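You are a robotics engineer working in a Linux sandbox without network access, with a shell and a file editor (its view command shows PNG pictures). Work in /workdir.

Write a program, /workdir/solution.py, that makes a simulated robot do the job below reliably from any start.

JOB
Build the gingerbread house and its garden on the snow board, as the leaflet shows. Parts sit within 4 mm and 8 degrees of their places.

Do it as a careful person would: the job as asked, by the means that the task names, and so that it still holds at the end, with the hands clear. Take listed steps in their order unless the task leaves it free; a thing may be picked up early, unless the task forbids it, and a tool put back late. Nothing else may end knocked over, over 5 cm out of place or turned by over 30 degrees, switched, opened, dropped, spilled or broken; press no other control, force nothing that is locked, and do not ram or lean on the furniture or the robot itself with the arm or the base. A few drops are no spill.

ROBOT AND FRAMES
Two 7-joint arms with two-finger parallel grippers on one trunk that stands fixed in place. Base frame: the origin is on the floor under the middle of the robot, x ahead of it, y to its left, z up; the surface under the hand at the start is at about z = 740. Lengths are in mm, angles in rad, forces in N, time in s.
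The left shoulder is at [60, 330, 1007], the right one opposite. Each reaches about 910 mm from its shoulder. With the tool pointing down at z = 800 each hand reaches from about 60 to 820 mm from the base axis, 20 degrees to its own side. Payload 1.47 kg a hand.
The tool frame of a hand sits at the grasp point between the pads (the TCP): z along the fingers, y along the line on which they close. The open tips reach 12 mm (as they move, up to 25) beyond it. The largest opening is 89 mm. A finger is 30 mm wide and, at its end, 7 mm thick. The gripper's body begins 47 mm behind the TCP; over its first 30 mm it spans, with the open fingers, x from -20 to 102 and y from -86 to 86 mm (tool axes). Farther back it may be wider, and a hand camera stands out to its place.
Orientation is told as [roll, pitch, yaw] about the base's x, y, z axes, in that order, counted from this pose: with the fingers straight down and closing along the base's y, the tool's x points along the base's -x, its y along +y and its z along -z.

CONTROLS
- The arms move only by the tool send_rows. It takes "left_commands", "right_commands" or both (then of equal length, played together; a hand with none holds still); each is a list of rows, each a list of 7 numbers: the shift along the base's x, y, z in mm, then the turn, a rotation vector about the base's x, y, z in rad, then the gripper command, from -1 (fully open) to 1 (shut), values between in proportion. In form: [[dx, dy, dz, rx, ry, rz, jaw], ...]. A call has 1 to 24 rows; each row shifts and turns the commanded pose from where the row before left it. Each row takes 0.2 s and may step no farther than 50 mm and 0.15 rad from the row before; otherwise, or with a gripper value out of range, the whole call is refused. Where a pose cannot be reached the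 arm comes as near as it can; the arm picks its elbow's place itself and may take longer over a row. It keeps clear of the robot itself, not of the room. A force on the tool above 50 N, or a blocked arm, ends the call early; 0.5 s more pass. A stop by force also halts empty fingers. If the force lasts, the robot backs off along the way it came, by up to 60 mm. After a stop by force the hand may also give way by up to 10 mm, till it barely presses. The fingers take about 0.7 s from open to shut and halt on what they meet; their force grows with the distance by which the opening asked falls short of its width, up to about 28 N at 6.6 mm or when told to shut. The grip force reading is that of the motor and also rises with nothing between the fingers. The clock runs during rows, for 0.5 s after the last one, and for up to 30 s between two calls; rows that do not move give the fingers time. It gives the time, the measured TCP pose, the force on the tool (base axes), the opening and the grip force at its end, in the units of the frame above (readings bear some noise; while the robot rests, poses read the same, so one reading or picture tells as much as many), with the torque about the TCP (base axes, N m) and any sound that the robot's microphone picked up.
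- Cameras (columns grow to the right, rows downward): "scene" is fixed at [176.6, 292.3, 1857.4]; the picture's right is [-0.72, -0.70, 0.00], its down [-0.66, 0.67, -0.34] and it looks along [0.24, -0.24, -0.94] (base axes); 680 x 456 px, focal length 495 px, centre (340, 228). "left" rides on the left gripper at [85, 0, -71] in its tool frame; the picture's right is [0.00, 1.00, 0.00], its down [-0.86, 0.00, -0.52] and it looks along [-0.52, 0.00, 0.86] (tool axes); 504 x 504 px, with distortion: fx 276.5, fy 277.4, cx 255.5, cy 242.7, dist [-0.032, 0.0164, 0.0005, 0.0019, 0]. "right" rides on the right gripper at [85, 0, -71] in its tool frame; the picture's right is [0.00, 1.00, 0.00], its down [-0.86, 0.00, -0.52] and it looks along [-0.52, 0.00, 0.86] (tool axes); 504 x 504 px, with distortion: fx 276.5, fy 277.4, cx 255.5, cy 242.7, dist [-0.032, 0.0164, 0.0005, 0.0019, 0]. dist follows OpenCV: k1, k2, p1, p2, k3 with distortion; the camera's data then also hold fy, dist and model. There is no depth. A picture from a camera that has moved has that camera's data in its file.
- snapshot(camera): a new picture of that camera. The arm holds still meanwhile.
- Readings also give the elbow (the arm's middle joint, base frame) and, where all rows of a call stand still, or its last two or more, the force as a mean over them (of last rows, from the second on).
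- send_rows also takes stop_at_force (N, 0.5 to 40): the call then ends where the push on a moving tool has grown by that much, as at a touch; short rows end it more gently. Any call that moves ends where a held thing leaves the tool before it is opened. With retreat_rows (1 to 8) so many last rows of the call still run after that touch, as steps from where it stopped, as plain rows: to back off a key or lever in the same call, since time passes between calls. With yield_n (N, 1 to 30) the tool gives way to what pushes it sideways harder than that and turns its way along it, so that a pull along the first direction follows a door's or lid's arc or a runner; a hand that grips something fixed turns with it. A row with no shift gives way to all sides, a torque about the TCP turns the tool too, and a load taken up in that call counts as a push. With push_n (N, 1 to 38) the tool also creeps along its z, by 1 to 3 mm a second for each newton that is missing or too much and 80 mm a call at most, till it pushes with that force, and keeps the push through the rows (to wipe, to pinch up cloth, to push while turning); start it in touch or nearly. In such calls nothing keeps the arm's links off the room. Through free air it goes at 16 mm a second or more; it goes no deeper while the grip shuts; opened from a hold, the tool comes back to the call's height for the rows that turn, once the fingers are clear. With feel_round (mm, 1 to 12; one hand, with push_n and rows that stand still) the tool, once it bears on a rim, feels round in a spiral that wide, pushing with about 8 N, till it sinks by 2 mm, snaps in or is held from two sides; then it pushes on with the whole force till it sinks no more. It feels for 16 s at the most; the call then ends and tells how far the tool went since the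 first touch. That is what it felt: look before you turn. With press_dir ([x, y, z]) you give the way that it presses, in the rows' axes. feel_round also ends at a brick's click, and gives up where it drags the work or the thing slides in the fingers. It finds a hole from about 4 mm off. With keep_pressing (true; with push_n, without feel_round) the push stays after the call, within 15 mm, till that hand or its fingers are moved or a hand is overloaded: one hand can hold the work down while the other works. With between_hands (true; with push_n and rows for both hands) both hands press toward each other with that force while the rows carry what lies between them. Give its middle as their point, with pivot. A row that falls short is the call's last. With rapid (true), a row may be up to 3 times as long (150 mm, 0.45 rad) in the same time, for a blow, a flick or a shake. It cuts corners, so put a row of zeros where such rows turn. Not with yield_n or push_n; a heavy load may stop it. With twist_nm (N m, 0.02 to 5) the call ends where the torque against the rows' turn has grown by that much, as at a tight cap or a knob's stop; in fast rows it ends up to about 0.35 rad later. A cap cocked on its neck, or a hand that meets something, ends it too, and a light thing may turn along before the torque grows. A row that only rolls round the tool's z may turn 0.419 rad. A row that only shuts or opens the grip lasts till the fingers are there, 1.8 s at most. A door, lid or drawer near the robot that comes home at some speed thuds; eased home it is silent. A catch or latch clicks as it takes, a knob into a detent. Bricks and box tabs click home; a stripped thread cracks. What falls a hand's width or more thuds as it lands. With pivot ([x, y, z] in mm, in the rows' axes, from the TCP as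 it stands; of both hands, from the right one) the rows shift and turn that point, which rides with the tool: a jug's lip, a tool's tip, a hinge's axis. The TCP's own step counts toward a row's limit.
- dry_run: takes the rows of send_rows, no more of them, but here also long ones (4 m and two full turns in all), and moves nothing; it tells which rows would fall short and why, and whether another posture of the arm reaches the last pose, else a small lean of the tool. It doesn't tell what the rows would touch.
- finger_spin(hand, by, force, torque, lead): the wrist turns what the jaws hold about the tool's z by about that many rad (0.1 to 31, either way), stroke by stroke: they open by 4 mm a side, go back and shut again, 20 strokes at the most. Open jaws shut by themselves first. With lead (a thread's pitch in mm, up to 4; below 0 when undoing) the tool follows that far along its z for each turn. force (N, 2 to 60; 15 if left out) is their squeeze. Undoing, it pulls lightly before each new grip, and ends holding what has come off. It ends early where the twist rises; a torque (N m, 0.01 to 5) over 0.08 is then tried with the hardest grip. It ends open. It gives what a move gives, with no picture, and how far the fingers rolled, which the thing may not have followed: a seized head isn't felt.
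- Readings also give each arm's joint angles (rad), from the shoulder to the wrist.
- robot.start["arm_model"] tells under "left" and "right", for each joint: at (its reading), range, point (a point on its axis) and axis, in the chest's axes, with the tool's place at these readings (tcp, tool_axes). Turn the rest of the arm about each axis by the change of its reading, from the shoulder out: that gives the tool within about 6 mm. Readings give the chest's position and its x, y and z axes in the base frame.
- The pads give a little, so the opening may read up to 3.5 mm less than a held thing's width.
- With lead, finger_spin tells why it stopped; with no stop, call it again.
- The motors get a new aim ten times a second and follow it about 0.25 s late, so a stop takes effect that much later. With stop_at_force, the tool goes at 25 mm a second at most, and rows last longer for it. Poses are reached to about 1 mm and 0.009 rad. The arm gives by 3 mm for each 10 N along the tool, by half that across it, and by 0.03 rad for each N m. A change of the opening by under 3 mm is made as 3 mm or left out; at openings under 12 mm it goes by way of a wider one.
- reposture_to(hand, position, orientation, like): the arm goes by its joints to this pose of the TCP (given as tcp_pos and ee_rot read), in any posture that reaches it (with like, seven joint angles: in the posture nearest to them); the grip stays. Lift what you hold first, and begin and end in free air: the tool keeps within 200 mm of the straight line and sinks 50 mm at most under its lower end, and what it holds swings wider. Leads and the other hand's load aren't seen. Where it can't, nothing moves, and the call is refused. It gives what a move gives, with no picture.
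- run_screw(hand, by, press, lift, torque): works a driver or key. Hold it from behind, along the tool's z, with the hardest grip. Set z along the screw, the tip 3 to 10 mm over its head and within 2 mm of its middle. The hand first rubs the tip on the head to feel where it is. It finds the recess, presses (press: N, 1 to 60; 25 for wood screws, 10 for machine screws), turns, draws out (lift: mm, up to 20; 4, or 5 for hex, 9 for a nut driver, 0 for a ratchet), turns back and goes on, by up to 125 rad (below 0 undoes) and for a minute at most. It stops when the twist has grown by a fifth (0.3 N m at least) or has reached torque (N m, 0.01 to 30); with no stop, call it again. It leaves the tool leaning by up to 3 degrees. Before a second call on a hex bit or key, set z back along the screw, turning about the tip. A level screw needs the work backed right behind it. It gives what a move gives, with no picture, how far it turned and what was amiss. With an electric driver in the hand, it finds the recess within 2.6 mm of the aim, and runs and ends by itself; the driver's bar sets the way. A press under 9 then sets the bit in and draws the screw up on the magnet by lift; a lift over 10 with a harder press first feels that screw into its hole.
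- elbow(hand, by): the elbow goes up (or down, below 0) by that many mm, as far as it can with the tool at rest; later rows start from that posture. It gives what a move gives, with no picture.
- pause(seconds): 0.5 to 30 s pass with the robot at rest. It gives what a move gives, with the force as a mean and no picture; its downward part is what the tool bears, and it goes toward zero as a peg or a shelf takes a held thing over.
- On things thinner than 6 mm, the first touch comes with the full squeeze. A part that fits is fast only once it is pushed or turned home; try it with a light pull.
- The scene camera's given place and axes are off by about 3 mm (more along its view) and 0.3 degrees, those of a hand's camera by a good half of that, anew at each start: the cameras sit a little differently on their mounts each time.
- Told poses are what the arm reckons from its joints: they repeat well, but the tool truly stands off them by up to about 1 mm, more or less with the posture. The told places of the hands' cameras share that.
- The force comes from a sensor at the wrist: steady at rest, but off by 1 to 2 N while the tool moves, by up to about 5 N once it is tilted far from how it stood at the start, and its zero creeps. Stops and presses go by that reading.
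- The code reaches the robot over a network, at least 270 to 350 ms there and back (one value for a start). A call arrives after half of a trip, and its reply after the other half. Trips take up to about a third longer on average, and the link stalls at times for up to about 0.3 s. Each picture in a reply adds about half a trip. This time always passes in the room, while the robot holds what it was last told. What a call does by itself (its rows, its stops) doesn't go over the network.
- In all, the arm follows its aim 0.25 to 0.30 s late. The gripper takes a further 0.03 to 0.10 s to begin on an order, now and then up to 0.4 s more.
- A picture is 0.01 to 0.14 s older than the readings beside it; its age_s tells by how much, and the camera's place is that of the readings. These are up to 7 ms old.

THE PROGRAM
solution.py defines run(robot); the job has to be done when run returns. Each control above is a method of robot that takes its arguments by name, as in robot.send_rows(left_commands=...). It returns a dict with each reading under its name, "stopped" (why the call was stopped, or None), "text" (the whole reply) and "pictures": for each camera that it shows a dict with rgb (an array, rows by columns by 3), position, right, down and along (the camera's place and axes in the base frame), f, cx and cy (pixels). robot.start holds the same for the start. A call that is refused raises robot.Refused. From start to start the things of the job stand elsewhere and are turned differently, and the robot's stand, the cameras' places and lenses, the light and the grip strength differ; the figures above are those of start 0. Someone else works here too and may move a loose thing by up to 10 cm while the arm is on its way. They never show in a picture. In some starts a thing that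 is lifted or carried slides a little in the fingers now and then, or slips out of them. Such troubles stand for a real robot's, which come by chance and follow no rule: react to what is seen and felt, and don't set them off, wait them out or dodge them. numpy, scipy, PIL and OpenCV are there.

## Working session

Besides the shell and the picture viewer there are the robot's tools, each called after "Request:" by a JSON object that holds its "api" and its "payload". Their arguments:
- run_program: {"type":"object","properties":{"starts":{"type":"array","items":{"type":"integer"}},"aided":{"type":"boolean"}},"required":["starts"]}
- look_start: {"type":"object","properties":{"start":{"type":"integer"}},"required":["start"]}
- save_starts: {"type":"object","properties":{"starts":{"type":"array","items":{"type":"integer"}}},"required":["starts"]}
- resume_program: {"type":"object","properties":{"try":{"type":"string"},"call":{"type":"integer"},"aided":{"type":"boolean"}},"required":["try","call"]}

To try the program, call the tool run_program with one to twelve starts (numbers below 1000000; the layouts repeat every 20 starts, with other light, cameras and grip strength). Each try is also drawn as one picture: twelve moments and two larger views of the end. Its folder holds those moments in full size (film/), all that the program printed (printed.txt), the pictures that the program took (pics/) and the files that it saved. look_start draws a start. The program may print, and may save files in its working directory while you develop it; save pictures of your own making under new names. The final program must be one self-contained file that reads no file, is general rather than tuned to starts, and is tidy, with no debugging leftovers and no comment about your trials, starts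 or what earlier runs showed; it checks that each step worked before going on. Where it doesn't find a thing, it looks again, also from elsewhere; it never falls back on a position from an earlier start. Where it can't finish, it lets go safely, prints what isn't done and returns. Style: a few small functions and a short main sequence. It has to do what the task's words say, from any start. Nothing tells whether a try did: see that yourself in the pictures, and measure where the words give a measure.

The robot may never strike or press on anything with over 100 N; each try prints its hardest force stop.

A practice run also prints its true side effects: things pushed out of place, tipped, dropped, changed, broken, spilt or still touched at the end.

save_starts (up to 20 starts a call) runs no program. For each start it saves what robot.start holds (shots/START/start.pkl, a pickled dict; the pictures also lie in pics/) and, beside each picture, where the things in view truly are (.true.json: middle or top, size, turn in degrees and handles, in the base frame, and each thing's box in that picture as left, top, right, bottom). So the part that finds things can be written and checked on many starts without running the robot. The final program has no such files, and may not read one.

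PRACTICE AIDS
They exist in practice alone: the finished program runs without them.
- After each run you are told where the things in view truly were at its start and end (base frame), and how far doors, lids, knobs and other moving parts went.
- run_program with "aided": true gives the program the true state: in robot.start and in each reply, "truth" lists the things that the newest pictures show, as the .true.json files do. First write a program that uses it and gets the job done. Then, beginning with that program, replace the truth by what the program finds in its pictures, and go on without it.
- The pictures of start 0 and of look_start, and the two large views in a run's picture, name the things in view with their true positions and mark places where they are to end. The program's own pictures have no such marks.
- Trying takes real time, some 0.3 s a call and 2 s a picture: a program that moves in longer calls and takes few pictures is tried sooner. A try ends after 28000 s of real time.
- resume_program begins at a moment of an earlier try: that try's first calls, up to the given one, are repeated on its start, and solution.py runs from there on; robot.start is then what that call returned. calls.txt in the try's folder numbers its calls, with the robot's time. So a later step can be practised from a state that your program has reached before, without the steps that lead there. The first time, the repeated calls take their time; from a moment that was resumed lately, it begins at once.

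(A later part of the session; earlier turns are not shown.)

```bash
cd /workdir && cat src/a_geometry.py src/b_vision.py
```

```text
"""Builds the gingerbread house and its garden on the snow board, in the leaflet's order.

Poses are 4x4 matrices in the base frame (mm).  Every thing has a small solid model.  It is
first found by its colours and then measured by fitting its outline to a hand camera's picture.
"""
import cv2
import numpy as np
from scipy.spatial.transform import Rotation

# ---------------------------------------------------------------- poses

inv = np.linalg.inv
DOWN = np.diag([-1.0, 1.0, -1.0, 1.0])


def at(x=0.0, y=0.0, z=0.0, roll=0.0, pitch=0.0, yaw=0.0):
    """A pose from a place and three angles in degrees."""
    pose = np.eye(4)
    pose[:3, :3] = Rotation.from_euler("xyz", [roll, pitch, yaw], degrees=True).as_matrix()
    pose[:3, 3] = x, y, z
    return pose


def from_vector(v):
    """A pose from a shift and a rotation vector."""
    pose = np.eye(4)
    pose[:3, :3], pose[:3, 3] = cv2.Rodrigues(np.array(v[3:], float))[0], v[:3]
    return pose


def between(a, b):
    """The shift and the rotation vector, in base axes, that lead from pose a to pose b."""
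    turn = Rotation.from_matrix(b[:3, :3] @ a[:3, :3].T).as_rotvec()
    return np.r_[b[:3, 3] - a[:3, 3], turn]


def apart(a, b):
    """How far two poses differ, in mm and in degrees."""
    v = between(a, b)
    return np.linalg.norm(v[:3]), np.degrees(np.linalg.norm(v[3:]))


def carry(pose, points):
    return np.asarray(points, float) @ pose[:3, :3].T + pose[:3, 3]


def lifted(pose, height):
    return at(z=height) @ pose


def heading(pose):
    return np.degrees(np.arctan2(pose[1, 0], pose[0, 0]))


def level(pose, z):
    """The same place and heading, standing upright at height z."""
    return at(*pose[:2, 3], z, yaw=heading(pose))


# ---------------------------------------------------------------- solid models

class Solid:
    """A union of prisms of one colour: its faces, points along its edges and points all over it."""

    def __init__(self, colour, *prisms, spacing=2.0):
        self.colour, self.faces, edges = colour, [], []
        for rings, low, high, frame in prisms:
            caps = [[carry(frame, np.c_[r, np.full(len(r), h)]) for r in rings] for h in (low, high)]
            self.faces += caps if high > low else caps[:1]
            for a, b in zip(*caps):
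                a2, b2 = np.roll(a, -1, 0), np.roll(b, -1, 0)
                edges += zip(a, a2)
                if high > low:
                    edges += [*zip(b, b2), *zip(a, b)]
                    self.faces += [[np.array(quad)] for quad in zip(a, a2, b2, b)]
        points, tangents = [], []
        for a, b in edges:
            length = np.linalg.norm(b - a)
            count = max(1, int(length / spacing))
            points += [a + (b - a) * (i + 0.5) / count for i in range(count)]
            tangents += [(b - a) / length] * count
        self.points, self.tangents = np.array(points), np.array(tangents)
        self.middle = (self.points.min(0) + self.points.max(0)) / 2
        shrink = np.random.default_rng(0).uniform(0, 0.9, (len(points), 1)) ** 0.3
        self.inside = self.middle + (self.points - self.middle) * shrink


def rectangle(width, depth, x=0.0, y=0.0):
    return np.array([[-1, -1], [1, -1], [1, 1], [-1, 1]]) * [width / 2, depth / 2] + [x, y]


def circle(radius, x=0.0, y=0.0, sides=16):
    angles = np.arange(sides) * 2 * np.pi / sides
    return np.c_[np.cos(angles), np.sin(angles)] * radius + [x, y]


def slab(rings, low, high, frame=at()):
    return rings, low, high, frame


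def box(x0, y0, z0, x1, y1, z1):
    return slab([rectangle(x1 - x0, y1 - y0, (x0 + x1) / 2, (y0 + y1) / 2)], z0, z1)


def plate(colour, half):
    """A standing biscuit from the right half of its outline: x along it, y through it, z up."""
    half = np.array(half, float)
    other = half[::-1][half[::-1, 0] > 0] * [-1, 1]
    return Solid(colour, slab([np.r_[half, other]], -3, 3, at(roll=90)))


def ball(colour, radius=11.0):
    heights = np.sin(np.radians(np.arange(7.5, 90, 15))) * radius
    return Solid(colour, *(slab([circle(np.sqrt(radius ** 2 - h ** 2))], -h, h) for h in heights), spacing=4)


TABLE_Z, BOARD_Z, RACK_Z = 740.0, 760.0, 758.0

GABLE = plate("ginger", [(58, 0), (60, 2), (60, 74.5), (49.3, 85), (47, 82), (47, 41), (39, 41), (39, 82),
                         (36.5, 85), (36.5, 98), (31, 103.5), (35, 109), (35.5, 115), (30, 120.5),
                         (25, 120), (19.5, 115), (0, 134.5)])
WALL = plate("ginger", [(38.7, 0), (41.2, 2.5), (41.2, 30), (48.8, 30), (48.8, 2.5), (51.3, 0), (62, 0), (62, 60)])
DOOR = plate("chocolate", [(14, 0), (16, 2), (16, 44), (14.8, 50.1), (11.3, 55.3), (6.1, 58.8), (0, 60)])
LOWER_TREE = plate("green", [(21.8, 0), (21.8, 13), (28.8, 13), (18, 32), (22.5, 32), (12, 55), (6.3, 55),
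                             (3.8, 52.5), (3.8, 33.5)])
UPPER_TREE = plate("green", [(3.8, 21), (3.8, 3), (6.3, 0), (28.8, 0), (18.5, 19), (22.5, 19), (12.5, 39.5),
                             (15.5, 39.5), (0, 68)])
FENCE = plate("wood", [(30, 0), (32, 2), (32, 36), (24, 44), (16, 36), (8, 44), (0, 36)])
ROOF = Solid("ginger", slab([rectangle(140, 100), *(rectangle(11, 17.5, x, 13.5) for x in (-45, 45))], 0, 6))
KNOB = Solid("pink", slab([circle(9, 0, 4.5)], 6, 22))
CANE = Solid("striped", slab([circle(6)], -65, 65, at(pitch=90)))
STICK = Solid("white", slab([circle(2.2, sides=8)], -44, -12))
SLOTS = [(121.2, 0, -22), (121.2, 0, 68), (33.2, 0, -35), (45.2, -113, -22), (45.2, 113, -22),
         (65.2, -85, -82), (65.2, 85, -82)]
BOARD = Solid("snow", slab([rectangle(296, 200, 0, -2), *(rectangle(w, 7.6, x, y) for w, x, y in SLOTS),
                            circle(2.8, -27, -80, 8), circle(2.8, 27, -80, 8)], 0, 0))
GARDEN_RACK = Solid("wood", box(-100, -80, -18, 100, 80, 0), spacing=4)
WALL_RACK = Solid("baked", box(-75, -76, -18, 75, 76, 0), spacing=4)
LEAFLET = Solid("white", slab([rectangle(420, 297, 0, 148.5)], 0, 0, at(roll=62)), spacing=4)
DRAWINGS = carry(at(roll=62), [(x + dx, y + dy, 0) for x, y in [(-145, 45), (-20, 55), (126, 55), (-145, 135), (-45, 135),
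                                                                (55, 135), (155, 135), (53, 228), (160, 228)]
                               for dx, dy in circle(12, sides=6)])
PAD = np.array([(15.7, -22), (15.7, 11), (14.4, 12.3), (-14.4, 12.3), (-15.7, 11), (-15.7, -22)])
OPEN_PADS = Solid("black", *(slab([PAD], y, y + 6.8, at(roll=90)) for y in (-52, 45.2)), spacing=1)


def fingertip(width):
    """How far the fingers reach beyond the tool point at this opening."""
    return np.sqrt(55 ** 2 - (width / 2 - 8.9) ** 2) - 29.7


def hand_boxes(width):
    """The hand in tool axes as boxes (low corner, high corner): pads, links, body, camera and wrist."""
    y, z = width / 2, fingertip(width)
    finger = np.array([(-15.7, y, z - 35, 15.7, y + 7, z), (-9, y, z - 45, 9, y + 12.5, z - 7),
                       (-15, y, -50, 15, y + 22, z - 40), (-13, y, -75, 13, y + 49, z - 60)])
    mirrored = finger[:, [0, 4, 2, 3, 1, 5]] * [1, -1, 1, 1, -1, 1]
    body = [(-24, -50, -60, 24, 50, -46), (-37, -50, -150, 37, 50, -58), (-60, -20, -115, -37, 20, -80),
            (72, -24, -97, 110, 24, -62), (-55, -55, -300, 55, 55, -150)]
    return np.array([row for pair in zip(finger, mirrored) for row in pair] + body)


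def hand_solid(width, first=0):
    return Solid("black", *(box(*corners) for corners in hand_boxes(width)[first:-2]), spacing=500)

# ---------------------------------------------------------------- pictures

HUES = {"blue": (-0.14, 0.09), "neutral": (0.02, -0.01), "ginger": (0.44, -0.42), "wood": (0.19, -0.44),
        "green": (-0.45, -0.65), "red": (0.87, -0.09), "yellow": (0.07, -0.88), "pink": (0.28, 0.07)}


def ramp(value, low, high):
    return np.clip((value - low) / (high - low), 0, 1)


def colour_maps(rgb):
    """For each material, how much each pixel looks like it (0 to 1)."""
    smooth = cv2.GaussianBlur(rgb, (0, 0), 0.7) + 6
    red, blue = (np.log(smooth[..., i] / smooth[..., 1]) for i in (0, 2))
    gaps = np.array([np.hypot(red - r, blue - b) for r, b in HUES.values()])
    odds = np.exp((gaps.min(0) - gaps) / 0.035)
    value, pale = smooth.max(2), smooth.min(2)
    maps = dict(zip(HUES, odds / odds.sum(0) * ramp(value, 25, 45)))
    maps["white"] = maps["neutral"] * ramp(value, 85, 125)
    maps["black"] = ramp(value, 85, 50) * ramp(np.abs(red - blue), 0.35, 0.2)
    maps["snow"] = maps["white"] * ramp(pale / cv2.dilate(pale, np.ones((11, 11))), 0.65, 0.87)
    maps["striped"] = maps["white"] + maps["red"] + maps["pink"]
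    maps["chocolate"] = ramp(red, 0.12, 0.22) * ramp(value, 135, 105) * ramp(red + blue, -0.2, -0.08)
    maps["baked"] = maps["ginger"] + maps["wood"]
    maps["rosy"] = maps["red"] + maps["pink"]
    maps["printed"] = maps["baked"] + maps["rosy"]
    return {name: m.astype(np.float32) for name, m in maps.items()}


def sample(image, uv):
    """The image's values at pixel places; 0 outside of it."""
    flat = np.asarray(uv, np.float32).reshape(len(uv), -1, 2)
    values = cv2.remap(image, flat[..., 0], flat[..., 1], cv2.INTER_LINEAR)
    return values.reshape(np.shape(uv)[:-1] + image.shape[2:])


class View:
    """A picture without distortion, with its camera's pose and its colour maps."""

    def __init__(self, picture, gains=1.0, mount=at()):
        f = picture["f"]
        self.lens = np.array([[f, 0, picture["cx"]], [0, picture.get("fy", f), picture["cy"]], [0, 0, 1]])
        rgb = (picture["rgb"] * gains).astype(np.float32)
        grid = cv2.initUndistortRectifyMap(self.lens, np.array(picture.get("dist", [0.0] * 5), float), None,
                                           self.lens, rgb.shape[1::-1], cv2.CV_32FC1)
        self.rgb = cv2.remap(rgb, *grid, cv2.INTER_CUBIC, borderMode=cv2.BORDER_REPLICATE).clip(0, 255)
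        self.maps = colour_maps(self.rgb)
        axes = np.array([picture["right"], picture["down"], picture["along"]]).T
        self.pose = from_vector(np.r_[picture["position"], Rotation.from_matrix(axes).as_rotvec()]) @ mount

    def project(self, points):
        seen = carry(inv(self.pose), points) @ self.lens.T
        return seen[..., :2] / np.maximum(seen[..., 2:], 1.0)

    def cover(self, bodies, scale=1):
        """A mask of the pixels that the (solid, pose) pairs fill."""
        mask = np.zeros(np.array(self.rgb.shape[:2]) * scale, np.uint8)
        for solid, pose in bodies:
            to_camera = inv(self.pose) @ pose
            for face in solid.faces:
                rings = [carry(to_camera, ring) @ self.lens.T for ring in face]
                if rings[0][:, 2].min() > 5:
                    corners = [((r[:, :2] / r[:, 2:] + 0.5) * scale - 0.5) * 16 for r in rings]
                    cv2.fillPoly(mask, [c.round().astype(np.int32) for c in corners], 1, shift=4)
        return mask.astype(np.float32)

    def hidden_by(self, bodies):
        return cv2.dilate(self.cover(bodies), np.ones((7, 7)))


def outline(view, solid, pose, hidden, floor=0.0):
    """A solid's colour, its edge points on the visible outline, and their outward normals in the picture."""
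    points = carry(pose, solid.points)
    uv = view.project(points)
    along = view.project(points + 0.5 * solid.tangents @ pose[:3, :3].T) - uv
    length = np.linalg.norm(along, axis=1, keepdims=True) + 1e-9
    normals = along[:, ::-1] * [1, -1] / length
    filled = view.cover([(solid, pose)], 3)
    inward = np.subtract(*(sample(filled, (uv + s * normals) * 3 + 1) for s in (-0.9, 0.9)))
    keep = (uv > 8).all(1) & (uv < np.array(view.rgb.shape[1::-1]) - 9).all(1) & (points[:, 2] > floor)
    keep &= (np.abs(inward) > 0.8) & (length[:, 0] > 0.05) & (sample(hidden, uv) == 0)
    return solid.colour, points[keep], (normals * np.sign(inward)[:, None])[keep]


def edge_offsets(view, colour, uv, normals, reach):
    """How far along each normal the colour ends, and whether it clearly does.  Close by, any edge will do."""
    steps = np.arange(-reach - 3, reach + 3.1, 0.5)
    line = uv[:, None] + normals[:, None] * steps[:, None]
    kernel = np.array([[1, 1, 1, 1, 1, 0, 0, 0, -1, -1, -1, -1, -1]], np.float32) / 5
    drop = cv2.filter2D(sample(view.maps[colour], line), -1, kernel)[:, 6:-6]
    if reach <= 3:
        change = cv2.filter2D(np.log(sample(view.rgb, line) + 8), -1, kernel)[:, 6:-6]
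        drop = np.maximum(drop, 0.8 * np.tanh(2.5 * np.linalg.norm(change, axis=2)))
    best = np.argmax(drop - 0.25 * np.abs(steps[6:-6]) / max(reach, 6), axis=1)
    offsets, span = steps[6:-6][best], np.arange(-2.5, 2.6, 0.5)
    clear = drop[np.arange(len(uv)), best] > 0.4
    for _ in range(2):
        rgb = sample(view.rgb, uv[:, None] + normals[:, None] * (offsets[:, None] + span)[..., None])
        contrast = rgb[:, 0] - rgb[:, -1]
        share = ((rgb - rgb[:, -1:]) * contrast[:, None]).sum(2) / ((contrast ** 2).sum(1)[:, None] + 1)
        offsets = offsets + np.clip((share[:, 1:-1].sum(1) + 0.5) * 0.5 - 2.5, -1, 1)
    return offsets, clear & (np.linalg.norm(contrast, axis=1) > 10)


def fit(view, outlines, frame, slack, reach=10, squash=0.0):
    """The rigid motion that brings outlines onto a picture's edges, and the share of them that it confirms.

    slack holds how far they may be off along (mm) and about (degrees) the axes of frame,
    and squash by what part they may have given along its y.
    """
    outlines = [o for o in outlines if len(o[1])]
    slack = np.r_[slack[:3], np.radians(slack[3:]), squash, 0.3] + 1e-9
    state = np.zeros(8)  # the shift, the turn, the squash, and how much blur widens the outline

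    def pixels(points, state):
        return view.project(carry(frame @ from_vector(state[:6]) @ np.diag([1, 1 + state[6], 1, 1]) @ inv(frame), points))

    for span in (reach, reach, max(3, reach // 2), 3, 2):
        rows, offsets = [np.zeros((0, 8))], [[]]
        for colour, points, normals in outlines:
            uv = pixels(points, state)
            found, clear = edge_offsets(view, colour, uv, normals, span)
            slopes = [((pixels(points, state + d) - uv) * normals).sum(1) / 1e-4 for d in np.eye(7, 8) * 1e-4]
            rows.append(np.c_[np.transpose(slopes), np.ones(len(uv))][clear])
            offsets.append(found[clear] - state[7])
        rows, offsets, step = np.vstack(rows) * slack, np.concatenate(offsets), np.zeros(8)
        for width in np.geomspace(span, max(0.35, span / 8), 8):
            weights = 0.15 / width ** 2 / (1 + ((offsets - rows @ step) / width) ** 2) ** 2
            step = np.linalg.solve(rows.T * weights @ rows + np.eye(8), rows.T * weights @ offsets - state / slack)
        state += step * slack
    fit.state, fit.total, fit.outlines = state, sum(len(o[1]) for o in outlines), [(c, pixels(p, state), n) for c, p, n in outlines]  # DEV
    confirmed = (np.abs(offsets - rows @ step) < 1).sum()
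    return frame @ from_vector(state[:6]) @ inv(frame), confirmed / max(sum(len(o[1]) for o in outlines), 30)


def white_balance(rgb):
    """The gains that make the palest pixels grey."""
    pale = rgb.min(2)
    white = rgb[pale >= np.percentile(pale, 92)].mean(0)
    return white.mean() / white


def camera_offset(view, tool):
    """The camera's offset from its told place, from where its picture shows the open pads."""
    hidden = view.hidden_by([(hand_solid(89, first=2), tool)])
    motion, share = fit(view, [outline(view, OPEN_PADS, tool, hidden)], view.pose, [2, 2, 3, 0, 0, 0.2], reach=14)
    return inv(motion @ view.pose) @ view.pose, share


def turned(points, yaw):
    cos, sin = np.cos(yaw), np.sin(yaw)
    return cos * points[..., 0] - sin * points[..., 1], sin * points[..., 0] + cos * points[..., 1]


def likeness(view, maps, marks, places):
    """How well the picture shows the marks, for each place (x, y, yaw) of a thing."""
    scores = []
    for colour, points in marks.items():
        x, y = turned(points, places[:, 2:])
        world = np.stack(np.broadcast_arrays(places[:, :1] + x, places[:, 1:2] + y, points[:, 2]), -1)
        scores.append(sample(maps[colour], view.project(world)).mean(1))
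    return np.prod(np.add(scores, 0.02), 0) ** (1 / len(marks))


def guesses(view, chance, points, random, count=6000):
    """Places (x, y, yaw) that put one of the points on a pixel of its colour."""
    rows, columns = np.nonzero(chance >= min(0.5, chance.max()))
    pixels, points = random.choice(np.c_[columns, rows, np.ones(len(rows))], count), random.choice(points, count)
    rays, yaw = pixels @ inv(view.lens).T @ view.pose[:3, :3].T, random.uniform(-np.pi, np.pi, count)
    spots = view.pose[:3, 3] + rays * ((points[:, 2] - view.pose[2, 3]) / np.minimum(rays[:, 2], -0.01))[:, None]
    return np.c_[spots[:, :2] - np.transpose(turned(points, yaw)), yaw]


def search(view, hidden, marks, near, radius):
    """The likeliest place of a thing on the floor plan, within a radius, and its score.

    marks holds, by colour, points in the thing's own plan with their heights over the floor.
    """
    random = np.random.default_rng(0)
    maps = {colour: np.where(hidden > 0, np.float32(0.1), view.maps[colour]) for colour in marks}
    size = np.ptp(marks["blue"][:, :2], axis=0).max() / 2
    places = [guesses(view, maps[colour], marks[colour], random) for colour in marks if colour != "blue"]
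    places = np.vstack([[[*near, 0]] * 80, *(p[np.hypot(*(p[:, :2] - near).T) < radius][:2000] for p in places)])
    places = places[np.argsort(-likeness(view, maps, marks, places))[:80]]
    for spread in np.geomspace(0.3, 0.01, 12):
        trials = places[:, None] + random.normal(0, spread, (80, 9, 3)) * [size, size, 1] * (np.arange(9) > 0)[:, None]
        scores = likeness(view, maps, marks, trials.reshape(-1, 3)).reshape(80, 9)
        places = trials[np.arange(80), scores.argmax(1)]
    x, y, yaw = places[scores.max(1).argmax()]
    return at(x, y, yaw=np.degrees(yaw)), scores.max()
```

```bash
cd /workdir && cat src/c_arm.py src/d_things.py
```

```text
# ---------------------------------------------------------------- the arms

TRAVEL_Z, WRIST = 1040.0, 247.0
JAW_WIDTHS, JAW_COMMANDS = [0, 7.9, 22, 44.8, 66.8, 88.7], [0.975, 0.8, 0.5, 0, -0.5, -1]


class Failure(Exception):
    """A step did not work."""


class Arm:
    """One arm with its hand and camera: what it reads, where it can reach, and its moves."""

    def __init__(self, robot, side):
        self.robot, self.side, self.sign = robot, side, 1 if side == "left" else -1
        start, model = robot.start, robot.start["arm_model"][side]
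        chest, self.tool = at(*start["chest position"]), at(*model["tcp"])
        chest[:3, :3], self.tool[:3, :3] = np.transpose(start["chest axes"]), np.transpose(model["tool_axes"])
        self.tool = chest @ self.tool
        self.points, self.axes = carry(chest, model["point"]), model["axis"] @ chest[:3, :3].T
        self.zero, self.limits = np.array(model["at"]), np.transpose(model["range"])
        self.jaw, self.gains, self.mount, self.trust = -1.0, 1.0, at(), 0.0
        self.read(start)

    def read(self, reply):
        self.pose = at(*reply[self.side + "_tcp_pos"], *np.degrees(reply[self.side + "_ee_rot"])) @ DOWN
        self.joints = np.array(reply[self.side + "_joint angles"])
        self.width, self.pinch = reply[self.side + "_gripper_width"], reply[self.side + "_gripper_force"]
        self.reply = reply  # DEV

    def force(self): return np.array(self.reply[self.side + "_contact_force"])  # DEV
    def calibrate(self, picture):
        self.gains = white_balance(picture["rgb"])
        mount, share = camera_offset(View(picture, self.gains), self.pose)
        if share > self.trust:
            self.mount, self.trust = mount, share

    def look(self):
        self.read(self.robot.pause(seconds=0.5))
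        picture = self.robot.snapshot(camera=self.side)["pictures"][self.side]
        if self.width > 88:
            self.calibrate(picture)
        view = View(picture, self.gains, self.mount)
        view.hand = hand_solid(self.width), self.pose
        return view

    def forward(self, joints):
        """The tool's pose at these joint angles, and how it moves with each of them."""
        pose, points, axes = np.eye(4), [], []
        for point, axis, angle in zip(self.points, self.axes, joints - self.zero):
            points.append(carry(pose, point))
            axes.append(pose[:3, :3] @ axis)
            turn = from_vector(np.r_[point, axis * angle])
            turn[:3, 3] -= turn[:3, :3] @ point
            pose = pose @ turn
        pose = pose @ self.tool
        return pose, np.c_[np.cross(axes, pose[:3, 3] - points), axes].T

    def posture(self, tool):
        """Joint angles that reach a pose with the elbow up, and their strain (infinite out of reach)."""
        x, y = (tool[:3, 3] - self.points[0])[:2]
        joints = np.array([np.arctan2(y, x) * self.axes[0, 2], 0.3, 0, 1.8, 0, 0.9, 0])
        scale, pull = np.array([0.005] * 3 + [1] * 3), np.array([0, 0, 2, 0, 1, 0, 0]) * 1e-3
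        joints[6] = between(self.forward(joints)[0], tool)[5] * np.sign(self.forward(joints)[1][5, 6])
        for _ in range(30):
            pose, slopes = self.forward(joints)
            error, slopes = between(pose, tool) * scale, slopes * scale[:, None]
            step = np.linalg.solve(slopes.T @ slopes + np.diag(pull + 2e-3), slopes.T @ error - pull * joints)
            joints += step / max(1, np.abs(step).max() / 0.5)
            if np.abs(step).max() < 0.004:
                break
        joints[6] = (joints[6] + np.pi) % (2 * np.pi) - np.pi
        margins = np.r_[joints - self.limits[0], self.limits[1] - joints, joints[3] - 0.3]
        if np.abs(error).max() > 0.012 or margins.min() < 0:
            return joints, np.inf
        awkward = joints[2] ** 2 + joints[4] ** 2 + joints[0] ** 2 + 5 * np.exp(-abs(joints[5]) / 0.2)
        across = -self.sign * carry(tool, [0, 0, -WRIST])[1]
        return joints, np.exp(-margins / 0.15).sum() + 0.1 * awkward + np.exp((across - 260) / 30)

    def ceiling(self, pose):
        """How high the tool can go over this place, turned as it is."""
        wrist = carry(pose, [0, 0, -WRIST]) - self.points[0]
        return pose[2, 3] - wrist[2] + np.sqrt(max(0.0, 625 ** 2 - (np.hypot(*wrist[:2]) - 76) ** 2))

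    def rows(self, path, step):
        rows = []
        for a, b in zip([self.pose, *path], path):
            change = between(a, b)
            count = int(np.ceil(max(np.linalg.norm(change[:3]) / step, np.linalg.norm(change[3:]) / 0.14, 1)))
            rows += [[*map(float, change / count), self.jaw]] * count
        return rows

    def send(self, rows, **options):
        """Plays rows; tells why they were stopped, if they were."""
        for first in range(0, len(rows), 24):
            reply = self.robot.send_rows(**{self.side + "_commands": rows[first:first + 24]}, **options)
            self.read(reply)
            if reply["stopped"]:
                return reply["stopped"]

    def move(self, *path, step=45):
        stopped = self.send(self.rows(path, step) + [[0, 0, 0, 0, 0, 0, self.jaw]] * 2)
        gap, angle = apart(self.pose, path[-1])
        if stopped or gap > 5 or angle > 3:
            raise Failure(stopped or f"the {self.side} arm fell short by {gap:.0f} mm and {angle:.0f} degrees")

    def feel(self, goal, step=5, force=2, **options):
        """Moves till the hand touches something; tells whether it did."""
        stopped = self.send(self.rows([goal], step), stop_at_force=force, **options)
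        if stopped and "force" not in stopped:
            raise Failure(stopped)
        return bool(stopped)

    def set_width(self, *widths):
        for width in widths:
            self.jaw = float(np.interp(width, JAW_WIDTHS, JAW_COMMANDS))
            self.send([[0, 0, 0, 0, 0, 0, self.jaw]])

    def grip(self, width, force):
        """Closes on a thing of this width, no further than that force needs; tells whether it holds it."""
        for more in (0.8, 1.5, 2.2):
            self.set_width(width + 4, width - more - force / 4.2)
            log(f"   grip {more} width {self.width} force {self.pinch}")  # DEV
            if self.pinch > min(0.7 * force, 9):
                return abs(self.width - width) < 2.5
        return False

    def route(self, goal, joints):
        """A way up, across and down to a pose, along which the hand turns as the joints allow."""
        path, count = [], int(2 + min(16, np.abs(joints - self.joints).max() / 0.25))
        for s in np.linspace(0, 1, count):
            pose = self.forward(self.joints + s * (joints - self.joints))[0] if 0 < s < 1 else (goal if s else self.pose).copy()
            pose[:3, 3] = self.pose[:3, 3] + s * (goal - self.pose)[:3, 3]
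            path.append(lifted(pose, max(0.0, min(TRAVEL_Z, self.ceiling(pose)) - pose[2, 3])))
        return [*path, goal]

    def travel(self, goal):
        joints, strain = self.posture(goal)
        path = self.route(goal, joints)
        legs = [[*map(float, between(a, b)), self.jaw] for a, b in zip([self.pose, *path], path)]
        verdict = self.robot.dry_run(**{self.side + "_commands": legs})["text"]
        if "fall short" not in verdict:
            return self.move(*path)
        log("   dry run:", verdict, self.joints, joints)  # DEV
        self.move(path[0])
        angles = Rotation.from_matrix((goal @ DOWN)[:3, :3]).as_euler("xyz")
        self.read(self.robot.reposture_to(hand=self.side, position=path[-2][:3, 3].tolist(),
                                          orientation=angles.tolist(), like=joints.tolist()))
        self.move(goal)

    def park(self):
        homes = [at(300, 520 * self.sign, 1100, yaw=yaw * self.sign) @ DOWN for yaw in range(70, 370, 30)]
        if apart(self.pose, homes[0])[0] > 20:
            self.travel(min(homes, key=lambda home: abs(self.posture(home)[0][6] - self.joints[6])))


# ---------------------------------------------------------------- the things of the job

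class Thing:
    """A thing with its pose relative to its base: the board, a rack, an arm, or None for the table.

    signs holds, by colour, further points of it that help to tell it from other things.
    """

    def __init__(self, name, solids, local, base=None, **signs):
        self.name, self.solids, self.local, self.base, self.signs = name, solids, local, base, signs
        self.found = base is not None

    @property
    def pose(self):
        return self.local if self.base is None else self.base.pose @ self.local

    @property
    def middle(self):
        return carry(self.pose, self.solids[0].middle)

    def put(self, pose, base):
        self.base, self.local = base, pose if base is None else inv(base.pose) @ pose


class Part(Thing):
    """A thing to be built in.

    It may stand at any of goals on the board, and goes in against its own z, by depth.
    With no depth given, it stands in a slot.
    """

    def __init__(self, name, solids, local, base, grips, goals, depth, **signs):
        super().__init__(name, solids, local, base, **signs)
        self.grips, self.goals, self.depth = grips, goals, depth
        self.grip = None


class Grip:
    """A way to hold a part: the opening, the force, the fingertips' pose in its frame, and how much less it is liked."""

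    def __init__(self, width, force, tips, drawback=0.0):
        self.width, self.force, self.drawback = width, force, drawback
        self.tool = tips @ DOWN @ at(z=-fingertip(width))


def face_grips(height):
    return [Grip(6, 18, at(z=height, pitch=lean, yaw=yaw), abs(lean) / 100) for yaw in (0, 180) for lean in (0, -20, 20)]


def edge_grips(width, force, out, leans):
    return [Grip(width, force, at(0, side * out * np.sign(lean), 17.5 + 15.7 * np.sin(np.radians(abs(lean))),
                                  pitch=lean, yaw=90 * side), 0.15 * rank)
            for side in (-1, 1) for rank, lean in enumerate(leans)]


def ball_grips(yaws, leans):
    """Grips on a lying lollipop's ball, with that corner of the pads which is nearest to the table."""
    return [Grip(22, 5, at(pitch=-78) @ at(pitch=lean, yaw=yaw) @ at(x=-9.5 * np.sign(lean), z=-7),
                 abs(lean - leans[0]) / 100 + abs(np.sin(np.radians(yaw)))) for yaw in yaws for lean in leans]


def both_ways(pose):
    return [pose, pose @ at(yaw=180)]


LYING = at(z=TABLE_Z + 11, pitch=78)


def parts_in_order(wall_rack, garden_rack):
    """The parts as the leaflet lists them; the board's x points right and its y to the back."""
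    def racked(name, solid, rack, x, y, grips, goal, depth=None):
        return Part(name, [solid], at(x, y, -11), rack, grips, both_ways(goal), depth)

    def roof(side):
        goal = at(0, 23, 122.5, yaw=90 * side) @ at(roll=45) @ at(y=-47.5)
        grips = [Grip(18, 4.5, at(0, 4.5, 8.5, yaw=yaw), yaw % 180 / 60) for yaw in (0, 90, 180, 270)]
        return Part("roof panel", [ROOF, KNOB], at(z=TABLE_Z), None, grips, [goal], 12)

    def lollipop(colour, x):
        return Part(colour + " lollipop", [ball(colour), STICK], LYING, None, ball_grips([0], (39, 48, 28, 16)),
                    [at(x, -80, 32, yaw=yaw) for yaw in range(0, 360, 15)], 12)

    return [
        racked("back gable", GABLE, wall_rack, 0, 19, face_grips(104), at(0, 68, -12)),
        racked("front gable", GABLE, wall_rack, 0, 57, face_grips(104), at(0, -22, -12)),
        racked("right wall", WALL, wall_rack, 0, -57, face_grips(38), at(43, 23, 0, yaw=90), 73),
        racked("left wall", WALL, wall_rack, 0, -19, face_grips(38), at(-43, 23, 0, yaw=90), 73),
        racked("door", DOOR, garden_rack, -55, -20, edge_grips(32, 16, 7, (40, 28, -25)), at(0, -35, -12)),
        roof(-1), roof(1),
        Part("candy stick", [CANE], at(z=758), None, [Grip(12, 8, at(z=-3.5, yaw=yaw)) for yaw in (0, 180)],
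             both_ways(at(0, 23, 131, yaw=90)), 0, rosy=CANE.inside),
        *(racked("lower tree", LOWER_TREE, garden_rack, 50, y, face_grips(33), at(x, -22, -12))
          for x, y in ((-113, -60), (113, -20))),
        *(racked("upper tree", UPPER_TREE, garden_rack, 50, y, face_grips(46), at(x, -22, 1, yaw=90), 42)
          for x, y in ((-113, 20), (113, 60))),
        *(racked("fence", FENCE, garden_rack, -55, y, edge_grips(64, 13, 0, (35, 0, -15)), at(x, -82, -12))
          for x, y in ((-85, 20), (85, 60))),
        lollipop("red", -27), lollipop("yellow", 27)]
```

```bash
cd /workdir && cat src/e_job.py src/f_dev.py
```

```text
# ---------------------------------------------------------------- finding things

LOOSE, IN_RACK, ON_BOARD = [8, 8, 1, 0.2, 0.2, 5], [1, 0.7, 0.5, 0.7, 0.5, 0.5], [2, 2, 3, 3, 3, 3]
IN_HAND, SLIPPED = [0.3, 0.1, 0.3, 0.7, 0.5, 0.3], [3, 0.1, 3, 1, 6, 2]


class Scene:
    """Where the things are, as far as the pictures have shown."""

    def __init__(self):
        self.board = Thing("snow board", [BOARD], at(z=BOARD_Z))
        racks = [Thing("wall rack", [WALL_RACK], at(z=RACK_Z)), Thing("garden rack", [GARDEN_RACK], at(z=RACK_Z))]
        leaflet = Thing("leaflet", [LEAFLET], at(z=TABLE_Z), printed=DRAWINGS,
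                        blue=[(x, -12, 0) for x in range(-220, 221, 10)])
        self.parts = parts_in_order(*racks)
        self.things = [self.board, *racks, leaflet, *self.parts]

    def known(self, but=None):
        return [t for t in self.things if t is not but and (t.base if isinstance(t.base, Thing) else t).found]

    def outlines(self, view, thing):
        """A thing's outlines, without what the hand and other parts hide or may be taken for."""
        def in_front(other):
            rays = carry(other.pose, other.solids[0].inside) - view.pose[:3, 3]
            lengths, ray = np.linalg.norm(rays, axis=1), thing.middle - view.pose[:3, 3]
            return lengths[np.argmax(rays @ ray / lengths)] < np.linalg.norm(ray)

        parts = [t for t in self.known(but=thing) if isinstance(t, Part) and (
            not isinstance(thing, Part) or in_front(t) or t.solids[0].colour == thing.solids[0].colour)]
        hidden = view.hidden_by([view.hand, *((s, t.pose) for t in parts for s in t.solids)])
        floor = BOARD_Z + 1 if isinstance(thing, Part) and thing.base else 0.0
        return [outline(view, solid, thing.pose, hidden, floor) for solid in thing.solids]

    def marks(self, thing):
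        """Points of a thing and of what stands on it by colour, and points of the table around it."""
        plan, marks = inv(level(thing.pose, 0)), {}
        for t in [thing, *(p for p in self.parts if p.base is thing)]:
            for colour, points in [*((s.colour, s.inside) for s in t.solids), *t.signs.items()]:
                marks.setdefault(colour, []).extend(carry(plan @ t.pose, points))
        own = carry(plan @ thing.pose, thing.solids[0].points)
        low, high = own.min(0) - 14, own.max(0) + 14
        marks.setdefault("blue", Solid("blue", box(*low[:2], TABLE_Z + 8, *high[:2], TABLE_Z + 8)).points)
        return {colour: np.random.default_rng(0).permutation(points)[:80] for colour, points in marks.items()}

    def measure(self, view, thing, slack):
        """Fits a thing near its known pose; gives the share of its outline that shows, and the new pose."""
        group = [thing, *(p for p in self.parts if p.base is thing is not self.board)]
        held = isinstance(thing.base, Arm)
        frame = thing.base.pose @ at(z=15) if held else level(thing.pose, thing.pose[2, 3])
        outlines = [o for t in group for o in self.outlines(view, t)]
        motion, share = fit(view, outlines, frame, slack, squash=0.03 * held)
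        return share, motion @ thing.pose

    def trial(self, view, thing, pose, slack):
        """Like measure, but from a rough pose; what is known of the thing stays as it is."""
        before = thing.local
        for _ in range(2):
            thing.put(pose, thing.base)
            share, pose = self.measure(view, thing, slack)
        thing.local = before
        return share, pose

    def confirm(self, view, thing, slack):
        """Measures a thing near where it should be; tells whether the picture shows it there."""
        share, pose = self.measure(view, thing, slack)
        log(f"   fit {thing.name} d {vec(inv(thing.pose) @ pose)} share {share:.2f} n {fit.total}", error(thing) if isinstance(thing, Part) else "")  # DEV
        record(view, thing, pose)  # DEV
        if share > 0.45:
            thing.put(pose, thing.base)
        return share > 0.45

    def find(self, views, thing, near, radius):
        """Searches pictures for a thing that lies on the table; tells whether it was found."""
        thing.found, results = False, []
        others = [(s, t.pose) for t in self.known() if t is not self.board or not isinstance(thing, Part)
                  for s in t.solids]
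        marks, attitude, thing.found = self.marks(thing), inv(level(thing.pose, 0)) @ thing.pose, True
        for view in views:
            place, score = search(view, view.hidden_by([view.hand, *others]), marks, near, radius)
            share, pose = best(self.trial(view, thing, place @ at(yaw=yaw) @ attitude, LOOSE) for yaw in (0, 90, 180, 270))
            log(f"   find {thing.name} {vec(pose)} score {score:.2f} share {share:.2f}")  # DEV
            results.append((score ** 3 * share, pose))
        score, pose = best(results)
        thing.found = score > 0.12
        if thing.found:
            thing.local = pose
        return thing.found

    def clearance(self, tool, width, but):
        """The least gap between a hand and the things around it, at a pose and on the way up from it."""
        points = np.vstack([carry(t.pose, np.r_[s.points[::2], s.inside[::2]]) for t in self.known(but) for s in t.solids])
        points = points[np.linalg.norm(points - tool[:3, 3], axis=1) < 330]
        points = np.vstack([carry(inv(lifted(tool, height)), points) for height in (0, 25, 50)])
        boxes = hand_boxes(width)[:, None]
        gaps = np.linalg.norm(np.maximum(0, np.maximum(boxes[..., :3] - points, points - boxes[..., 3:])), axis=2)
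        body = carry(tool, Solid("black", *(box(*b) for b in boxes[4:, 0]), spacing=500).points)
        return gaps.min(initial=body[:, 2].min() - TABLE_Z - 15)


def best(results):
    return max(results, key=lambda result: result[0])


# ---------------------------------------------------------------- building

SIDESTEPS = [(0, 0), (2.5, 0), (-2.5, 0), (0, 1.5), (0, -1.5), (5, 0), (-5, 0), (2.5, -1.5), (-2.5, 1.5), (7.5, 0), (-7.5, 0)]
LEAN = 9


class Builder:
    """Carries the parts to the board."""

    def __init__(self, robot):
        self.arms, self.scene, self.free_spots = [Arm(robot, "left"), Arm(robot, "right")], Scene(), []

    def use(self, arm):
        for other in self.arms:
            if other is not arm:
                other.park()

    def overview(self, arm, x, y):
        self.use(arm)
        if all(part.base is not arm for part in self.scene.parts):
            arm.set_width(89)
        arm.travel(at(x, y * arm.sign, 1180, yaw=12 * arm.sign) @ DOWN)
        return arm.look()

    def survey(self):
        """Finds what is missing on the table, from further places if need be."""
        for x, y in ((375, 170), (500, 330), (300, 100)):
            views = [self.overview(arm, x, y) for arm in self.arms[::-1]]
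            for thing in self.scene.things:
                if not thing.found:
                    self.scene.find(views, thing, (520, 0), 650)
            if all(thing.found for thing in self.scene.things):
                break

    def cost(self, arm, part, tool, width):
        strain = arm.posture(tool)[1] + arm.posture(lifted(tool, 70))[1]
        gap = self.scene.clearance(tool, width + 8, part) if strain < np.inf else 0
        return strain + np.exp(-gap / 3) if gap > 1 else np.inf

    def plan(self, part, source, grips, goals):
        """The cost, arm, grip and goal that suit both ends of a part's way best."""
        options = [(np.inf, None, None, None)]
        for arm in self.arms:
            for grip in grips:
                taking = self.cost(arm, part, source @ grip.tool, grip.width) + grip.drawback
                if taking < min(option[0] for option in options):
                    options += [(taking + self.cost(arm, part, goal @ grip.tool, grip.width), arm, grip, goal)
                                for goal in goals]
        return min(options, key=lambda option: option[0])

    def locate(self, arm, thing):
        """Measures a loose thing from where the hand is, searching for it if need be; tells whether it stayed."""
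        expected, view = thing.pose, arm.look()
        if self.scene.confirm(view, thing, LOOSE) or self.scene.find([view], thing, thing.middle[:2], 130):
            return view if max(apart(expected, thing.pose)) < 15 else None
        self.survey()
        if not thing.found:
            raise Failure(f"the {thing.name} is not to be seen")

    def approach(self, part, grips, goals):
        """Brings a hand over a part, till the part is seen where the hand expects it."""
        for _ in range(4):
            board = self.scene.board.pose
            cost, arm, grip, goal = self.plan(part, part.pose, grips, [board @ goal for goal in goals])
            if arm is None:
                raise Failure("no grip reaches both its place and its goal")
            log(f"  plan {part.name}: {arm.side} cost {cost:.2f} grip {vec(grip.tool @ DOWN)} goal {vec(inv(board) @ goal)}")  # DEV
            self.use(arm)
            arm.set_width(grip.width + 14)
            arm.travel(lifted(part.pose @ grip.tool, 70))
            view = self.locate(arm, part.base or part)
            if view:
                if part.base:
                    self.scene.confirm(view, part, IN_RACK)
                return arm, grip, inv(board) @ goal
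        raise Failure("it does not stay in place")

    def pick(self, arm, part, grip):
        tool = part.pose @ grip.tool
        arm.move(lifted(tool, 45))
        if arm.feel(tool, force=3):
            raise Failure("the fingers met something on the way down")
        arm.move(tool)
        if not arm.grip(grip.width, grip.force):
            raise Failure("the fingers missed it")
        if part.solids[0] is ROOF:
            self.free_spots.append(part.middle[:2])
        part.base, part.local, part.grip = arm, inv(grip.tool), grip
        arm.move(lifted(arm.pose, 16), step=4)

    def check_hold(self, view, part):
        """Measures how a part sits in the hand, unless the camera sees only its edge."""
        log(f"   hand {part.name} pinch {part.base.pinch} width {part.base.width}", error(part))  # DEV
        if part.grip.width < 10:
            return
        share, pose = self.scene.measure(view, part, IN_HAND)
        log(f"   tight {part.name} d {vec(inv(part.pose) @ pose)} sq {fit.state[6]:.3f} share {share:.2f} n {fit.total}")  # DEV
        record(view, part, pose)  # DEV
        other, slipped = best(self.scene.trial(view, part, lifted(part.pose, -drop), SLIPPED) for drop in (0, 6))
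        log(f"   wide {part.name} d {vec(inv(part.pose) @ slipped)} share {other:.2f}")  # DEV
        if max(share, other) > 0.45:
            part.put(slipped if other > share + 0.15 else pose, part.base)

    def hover(self, arm, part, base, entry):
        """Carries a part over an entry on the board or a rack, and measures both there."""
        for _ in range(3):
            arm.travel(lifted(base.pose @ entry @ inv(part.local), 70))
            view = self.locate(arm, base)
            if view:
                self.check_hold(view, part)
                return arm.move(lifted(base.pose @ entry @ inv(part.local), 35))
        raise Failure(f"the {base.name} does not stay in place")

    def press(self, arm, part, pose, **options):
        """Moves a held part toward a pose, till it bears with a force that its grip can take."""
        force = part.grip.force
        options = {"step": force / 9, "force": 1 + force / 4.5} | options
        return arm.feel(pose @ inv(part.local), **options)

    def slot_in(self, arm, part, base, goal):
        """Sets a plate down leaning, slides it till its lower edge catches in the slot, and pushes it home."""
        depth, spot, facing = -goal[2, 3], at(*goal[:2, 3]), at(yaw=heading(goal))
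        self.hover(arm, part, base, spot @ at(roll=LEAN) @ facing)
        for x, y in SIDESTEPS:
            rim = base.pose @ spot @ at(x, 3 + 2 * y, roll=LEAN) @ facing
            self.press(arm, part, lifted(rim, 10), step=4)
            self.press(arm, part, rim @ at(z=-9), step=0.8, force=2)
            log(f"   touch {vec(inv(base.pose @ spot) @ part.pose @ inv(facing))} F {arm.force()}")  # DEV
            if part.pose[2, 3] > rim[2, 3] - 6:
                part.put(lifted(part.pose, rim[2, 3] + 0.4 - part.pose[2, 3]), arm)
                stop = self.press(arm, part, base.pose @ at(0, -6.5, -1.8) @ inv(base.pose) @ part.pose, step=0.6)
                log(f"   slide {stop} {vec(inv(base.pose @ spot) @ part.pose @ inv(facing))} F {arm.force()}")  # DEV
                self.press(arm, part, part.pose @ at(z=-7), step=1, yield_n=1.2)
                log(f"   push {vec(inv(base.pose @ spot) @ part.pose @ inv(facing))} F {arm.force()}")  # DEV
            if part.pose[2, 3] < rim[2, 3] - 3:
                upright = at(*carry(part.pose, [0, 0, 3]), yaw=heading(part.pose)) @ at(z=-3)
                arm.move(upright @ inv(part.local), step=4)
                log(f"   upright {vec(inv(base.pose @ spot) @ part.pose @ inv(facing))} F {arm.force()}")  # DEV
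                self.press(arm, part, part.pose @ at(z=-11), step=1.2, yield_n=1.2)
                log(f"   aside {x, y} at {vec(inv(base.pose @ goal) @ part.pose)} F {arm.force()}")  # DEV
                if part.pose[2, 3] < rim[2, 3] - depth + 3:
                    return
            arm.move(lifted(arm.pose, rim[2, 3] + 12 - part.pose[2, 3]), step=5)
            self.refresh(arm, part, base)
        raise Failure("it does not go in")

    def refresh(self, arm, part, base):
        view = arm.look()
        self.scene.confirm(view, base, [2, 2, 0.7, 0.2, 0.2, 0.7])
        self.check_hold(view, part)

    def lower_in(self, arm, part, goal):
        """Lowers a part into its place, giving way to what guides it, and tries beside it if it stands on a rim."""
        board, depth = self.scene.board, part.depth
        self.hover(arm, part, board, goal @ at(z=depth))
        self.press(arm, part, board.pose @ goal @ at(z=depth + 12), step=4)
        for x, y in SIDESTEPS:
            self.refresh(arm, part, board)
            self.press(arm, part, board.pose @ goal @ at(x, y, depth + 8), step=2)
            self.press(arm, part, board.pose @ goal @ at(x, y, depth - 1), step=0.8, force=2)
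            log(f"   touch {vec(inv(board.pose @ goal) @ part.pose)} F {arm.force()}")  # DEV
            self.press(arm, part, board.pose @ goal @ at(x, y, -5), yield_n=1.2)
            log(f"   aside {x, y} at {vec(inv(board.pose @ goal) @ part.pose)} F {arm.force()}")  # DEV
            if (inv(board.pose @ goal) @ part.pose)[2, 3] < max(5, 0.3 * depth):
                return
            arm.move(board.pose @ goal @ at(x, y, depth + 12) @ inv(part.local), step=6)
        raise Failure("it does not go in")

    def lay_down(self, arm, part, pose):
        tool = pose @ inv(part.local)
        arm.travel(lifted(tool, 40))
        arm.feel(lifted(tool, 8))
        arm.feel(lifted(tool, -3), step=0.8)

    def release(self, arm, part, base):
        part.put(part.pose, base)
        arm.set_width(arm.width + 9)
        arm.move(arm.pose @ at(z=-30) if part.solids[0] is ROOF else lifted(arm.pose, 30), step=10)
        arm.move(lifted(arm.pose, 40))

    def turn_round(self, part):
        """Lays a lollipop anew where a roof panel lay, so that a leaning hand can take it."""
        board = self.scene.board.pose
        places = [at(*spot, yaw=yaw) @ LYING for spot in self.free_spots for yaw in range(0, 360, 45)]
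        costs = [self.plan(part, place, part.grips[:1], [board @ goal for goal in part.goals[::2]])[0] for place in places]
        goals = [inv(board) @ place for place, cost in zip(places, costs) if cost < min(costs) + 1]
        arm, grip, goal = self.approach(part, ball_grips((0, 25, -25, 180, 155, 205), (0, 20, -20)), goals)
        self.pick(arm, part, grip)
        self.lay_down(arm, part, board @ goal)
        self.release(arm, part, None)

    def build(self, part):
        board = self.scene.board
        if not (part.base or part).found:
            self.survey()
        if not (part.base or part).found:
            raise Failure("it is not to be seen")
        if STICK in part.solids and self.plan(part, part.pose, part.grips, [board.pose @ g for g in part.goals])[0] > 4:
            self.turn_round(part)
        arm, grip, goal = self.approach(part, part.grips, part.goals)
        home = part.base, part.local
        self.pick(arm, part, grip)
        try:
            self.slot_in(arm, part, board, goal) if part.depth is None else self.lower_in(arm, part, goal)
        except Failure as trouble:
            log("   FAIL insert", trouble, arm.pinch, arm.width)  # DEV
            if arm.pinch > 1.5 and home[0]:
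                self.slot_in(arm, part, *home)
            elif arm.pinch > 1.5:
                self.lay_down(arm, part, home[1])
            self.release(arm, part, home[0])
            raise
        self.release(arm, part, board)
        view = arm.look()
        part.local = goal
        self.scene.confirm(view, board, LOOSE)
        self.scene.confirm(view, part, ON_BOARD)

    def retreat(self):
        for arm in self.arms:
            for part in self.scene.parts:
                if part.base is arm:
                    self.release(arm, part, None)
            if arm.pose[2, 3] < 950:
                arm.set_width(min(89, arm.width + 9))
                arm.feel(lifted(arm.pose, 70), step=10, force=10)


def run(robot):
    robot = Logged(robot)  # DEV
    builder = Builder(robot)
    builder.survey()
    roofs = [p for p in builder.scene.parts if p.solids[0] is ROOF]
    if (roofs[0].middle[1] > roofs[1].middle[1]) != (builder.scene.board.pose[1, 0] < 0):
        roofs[0].goals, roofs[1].goals = roofs[1].goals, roofs[0].goals
    for part in builder.scene.parts:
        for _ in range(2):
            log(f"== {part.name}")  # DEV
            try:
                builder.build(part)
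                break
            except (Failure, robot.Refused) as trouble:
                print(f"The {part.name} is not built in: {trouble}")
                log("   FAIL", trouble, truth(robot))  # DEV
                builder.retreat()
    for arm in builder.arms:
        arm.park()
    finish(robot, builder)  # DEV


# DEV-BEGIN
import os, pickle, warnings
warnings.simplefilter("ignore")
np.set_printoptions(precision=2, suppress=True, linewidth=200)
STATE = {"t": 0.0, "pic": 0, "calls": 0, "truth": {}, "records": []}
LOG = open("log.txt", "w") if os.environ.get("NOLOG") is None else None
def log(*a):
    print(f"[{STATE['t']:6.1f} c{STATE['calls']} p{STATE['pic']}]", *a, file=LOG, flush=True)
def vec(p):
    return np.r_[p[:3, 3], Rotation.from_matrix(p[:3, :3]).as_euler("xyz", degrees=True)].round(1)
class Logged:
    def __init__(s, robot): s.robot, s.start, s.Refused = robot, robot.start, robot.Refused
    def __getattr__(s, name):
        def call(**kw):
            STATE["calls"] += 1
            r = getattr(s.robot, name)(**kw)
            STATE["t"] = r.get("t", STATE["t"])
            if name == "snapshot":
                STATE["pic"] += 1
                if r.get("truth"): STATE["truth"] = r["truth"]
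            if r["stopped"] and "as much as was asked" not in r["stopped"]: log("   STOP", name, r["stopped"])
            extra = [l for l in r["text"].split("\n") if l and not l.startswith(("t:", "left_", "right_", "chest", "stopped", "every row", "left joints allow", "right joints allow"))]
            if extra and name not in ("snapshot", "dry_run"): log("   TEXT", [e[:200] for e in extra])
            return r
        return call
def truth(robot): return [(t["name"], t["centre"], t["yaw"], t["tilt"]) for t in STATE["truth"]]
def dots(view):
    out = [np.zeros((0, 3), np.float32)]
    for colour, uv, n in fit.outlines:
        o, c = edge_offsets(view, colour, uv, n, 2)
        out.append(np.c_[uv, c & (np.abs(o) < 1)].astype(np.float32))
    return np.vstack(out)
def record(view, thing, pose):
    STATE["records"].append(dict(pic=STATE["pic"], name=thing.name, prior=thing.pose, pose=pose, view=view.pose, tool=view.hand[1], dots=dots(view)))
    if LOG: pickle.dump(STATE["records"], open("records.pkl", "wb"))
TRUE_NAME = {"gable": "gable wall", "wall": "side wall", "door": "chocolate door panel", "fence": "biscuit fence", "lower tree": "lower tree piece", "upper tree": "upper tree piece"}
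def error(part):
    name = TRUE_NAME.get(part.name, TRUE_NAME.get(part.name.split()[-1], part.name))
    pts = np.vstack([s.points for s in part.solids]); mid = carry(part.pose, (pts.min(0) + pts.max(0)) / 2)
    ts = [t for t in STATE["truth"] if t["name"] == name]
    if not ts: return "true: -"
    t = min(ts, key=lambda t: np.linalg.norm(t["centre"] - mid))
    return f"true: {(part.pose[:3, :3].T @ (t['centre'] - mid)).round(1)} yaw {(t['yaw'] - heading(part.pose) + 90) % 180 - 90:.0f} tilt {t['tilt']}/{np.degrees(np.arccos(part.pose[2, 2])):.0f}"
def finish(robot, builder):
    robot.snapshot(camera="scene")
    log("END", truth(robot))
    pickle.dump(STATE["truth"], open("end.pkl", "wb"))
    print(" \n" * 1200)
# DEV-END
```

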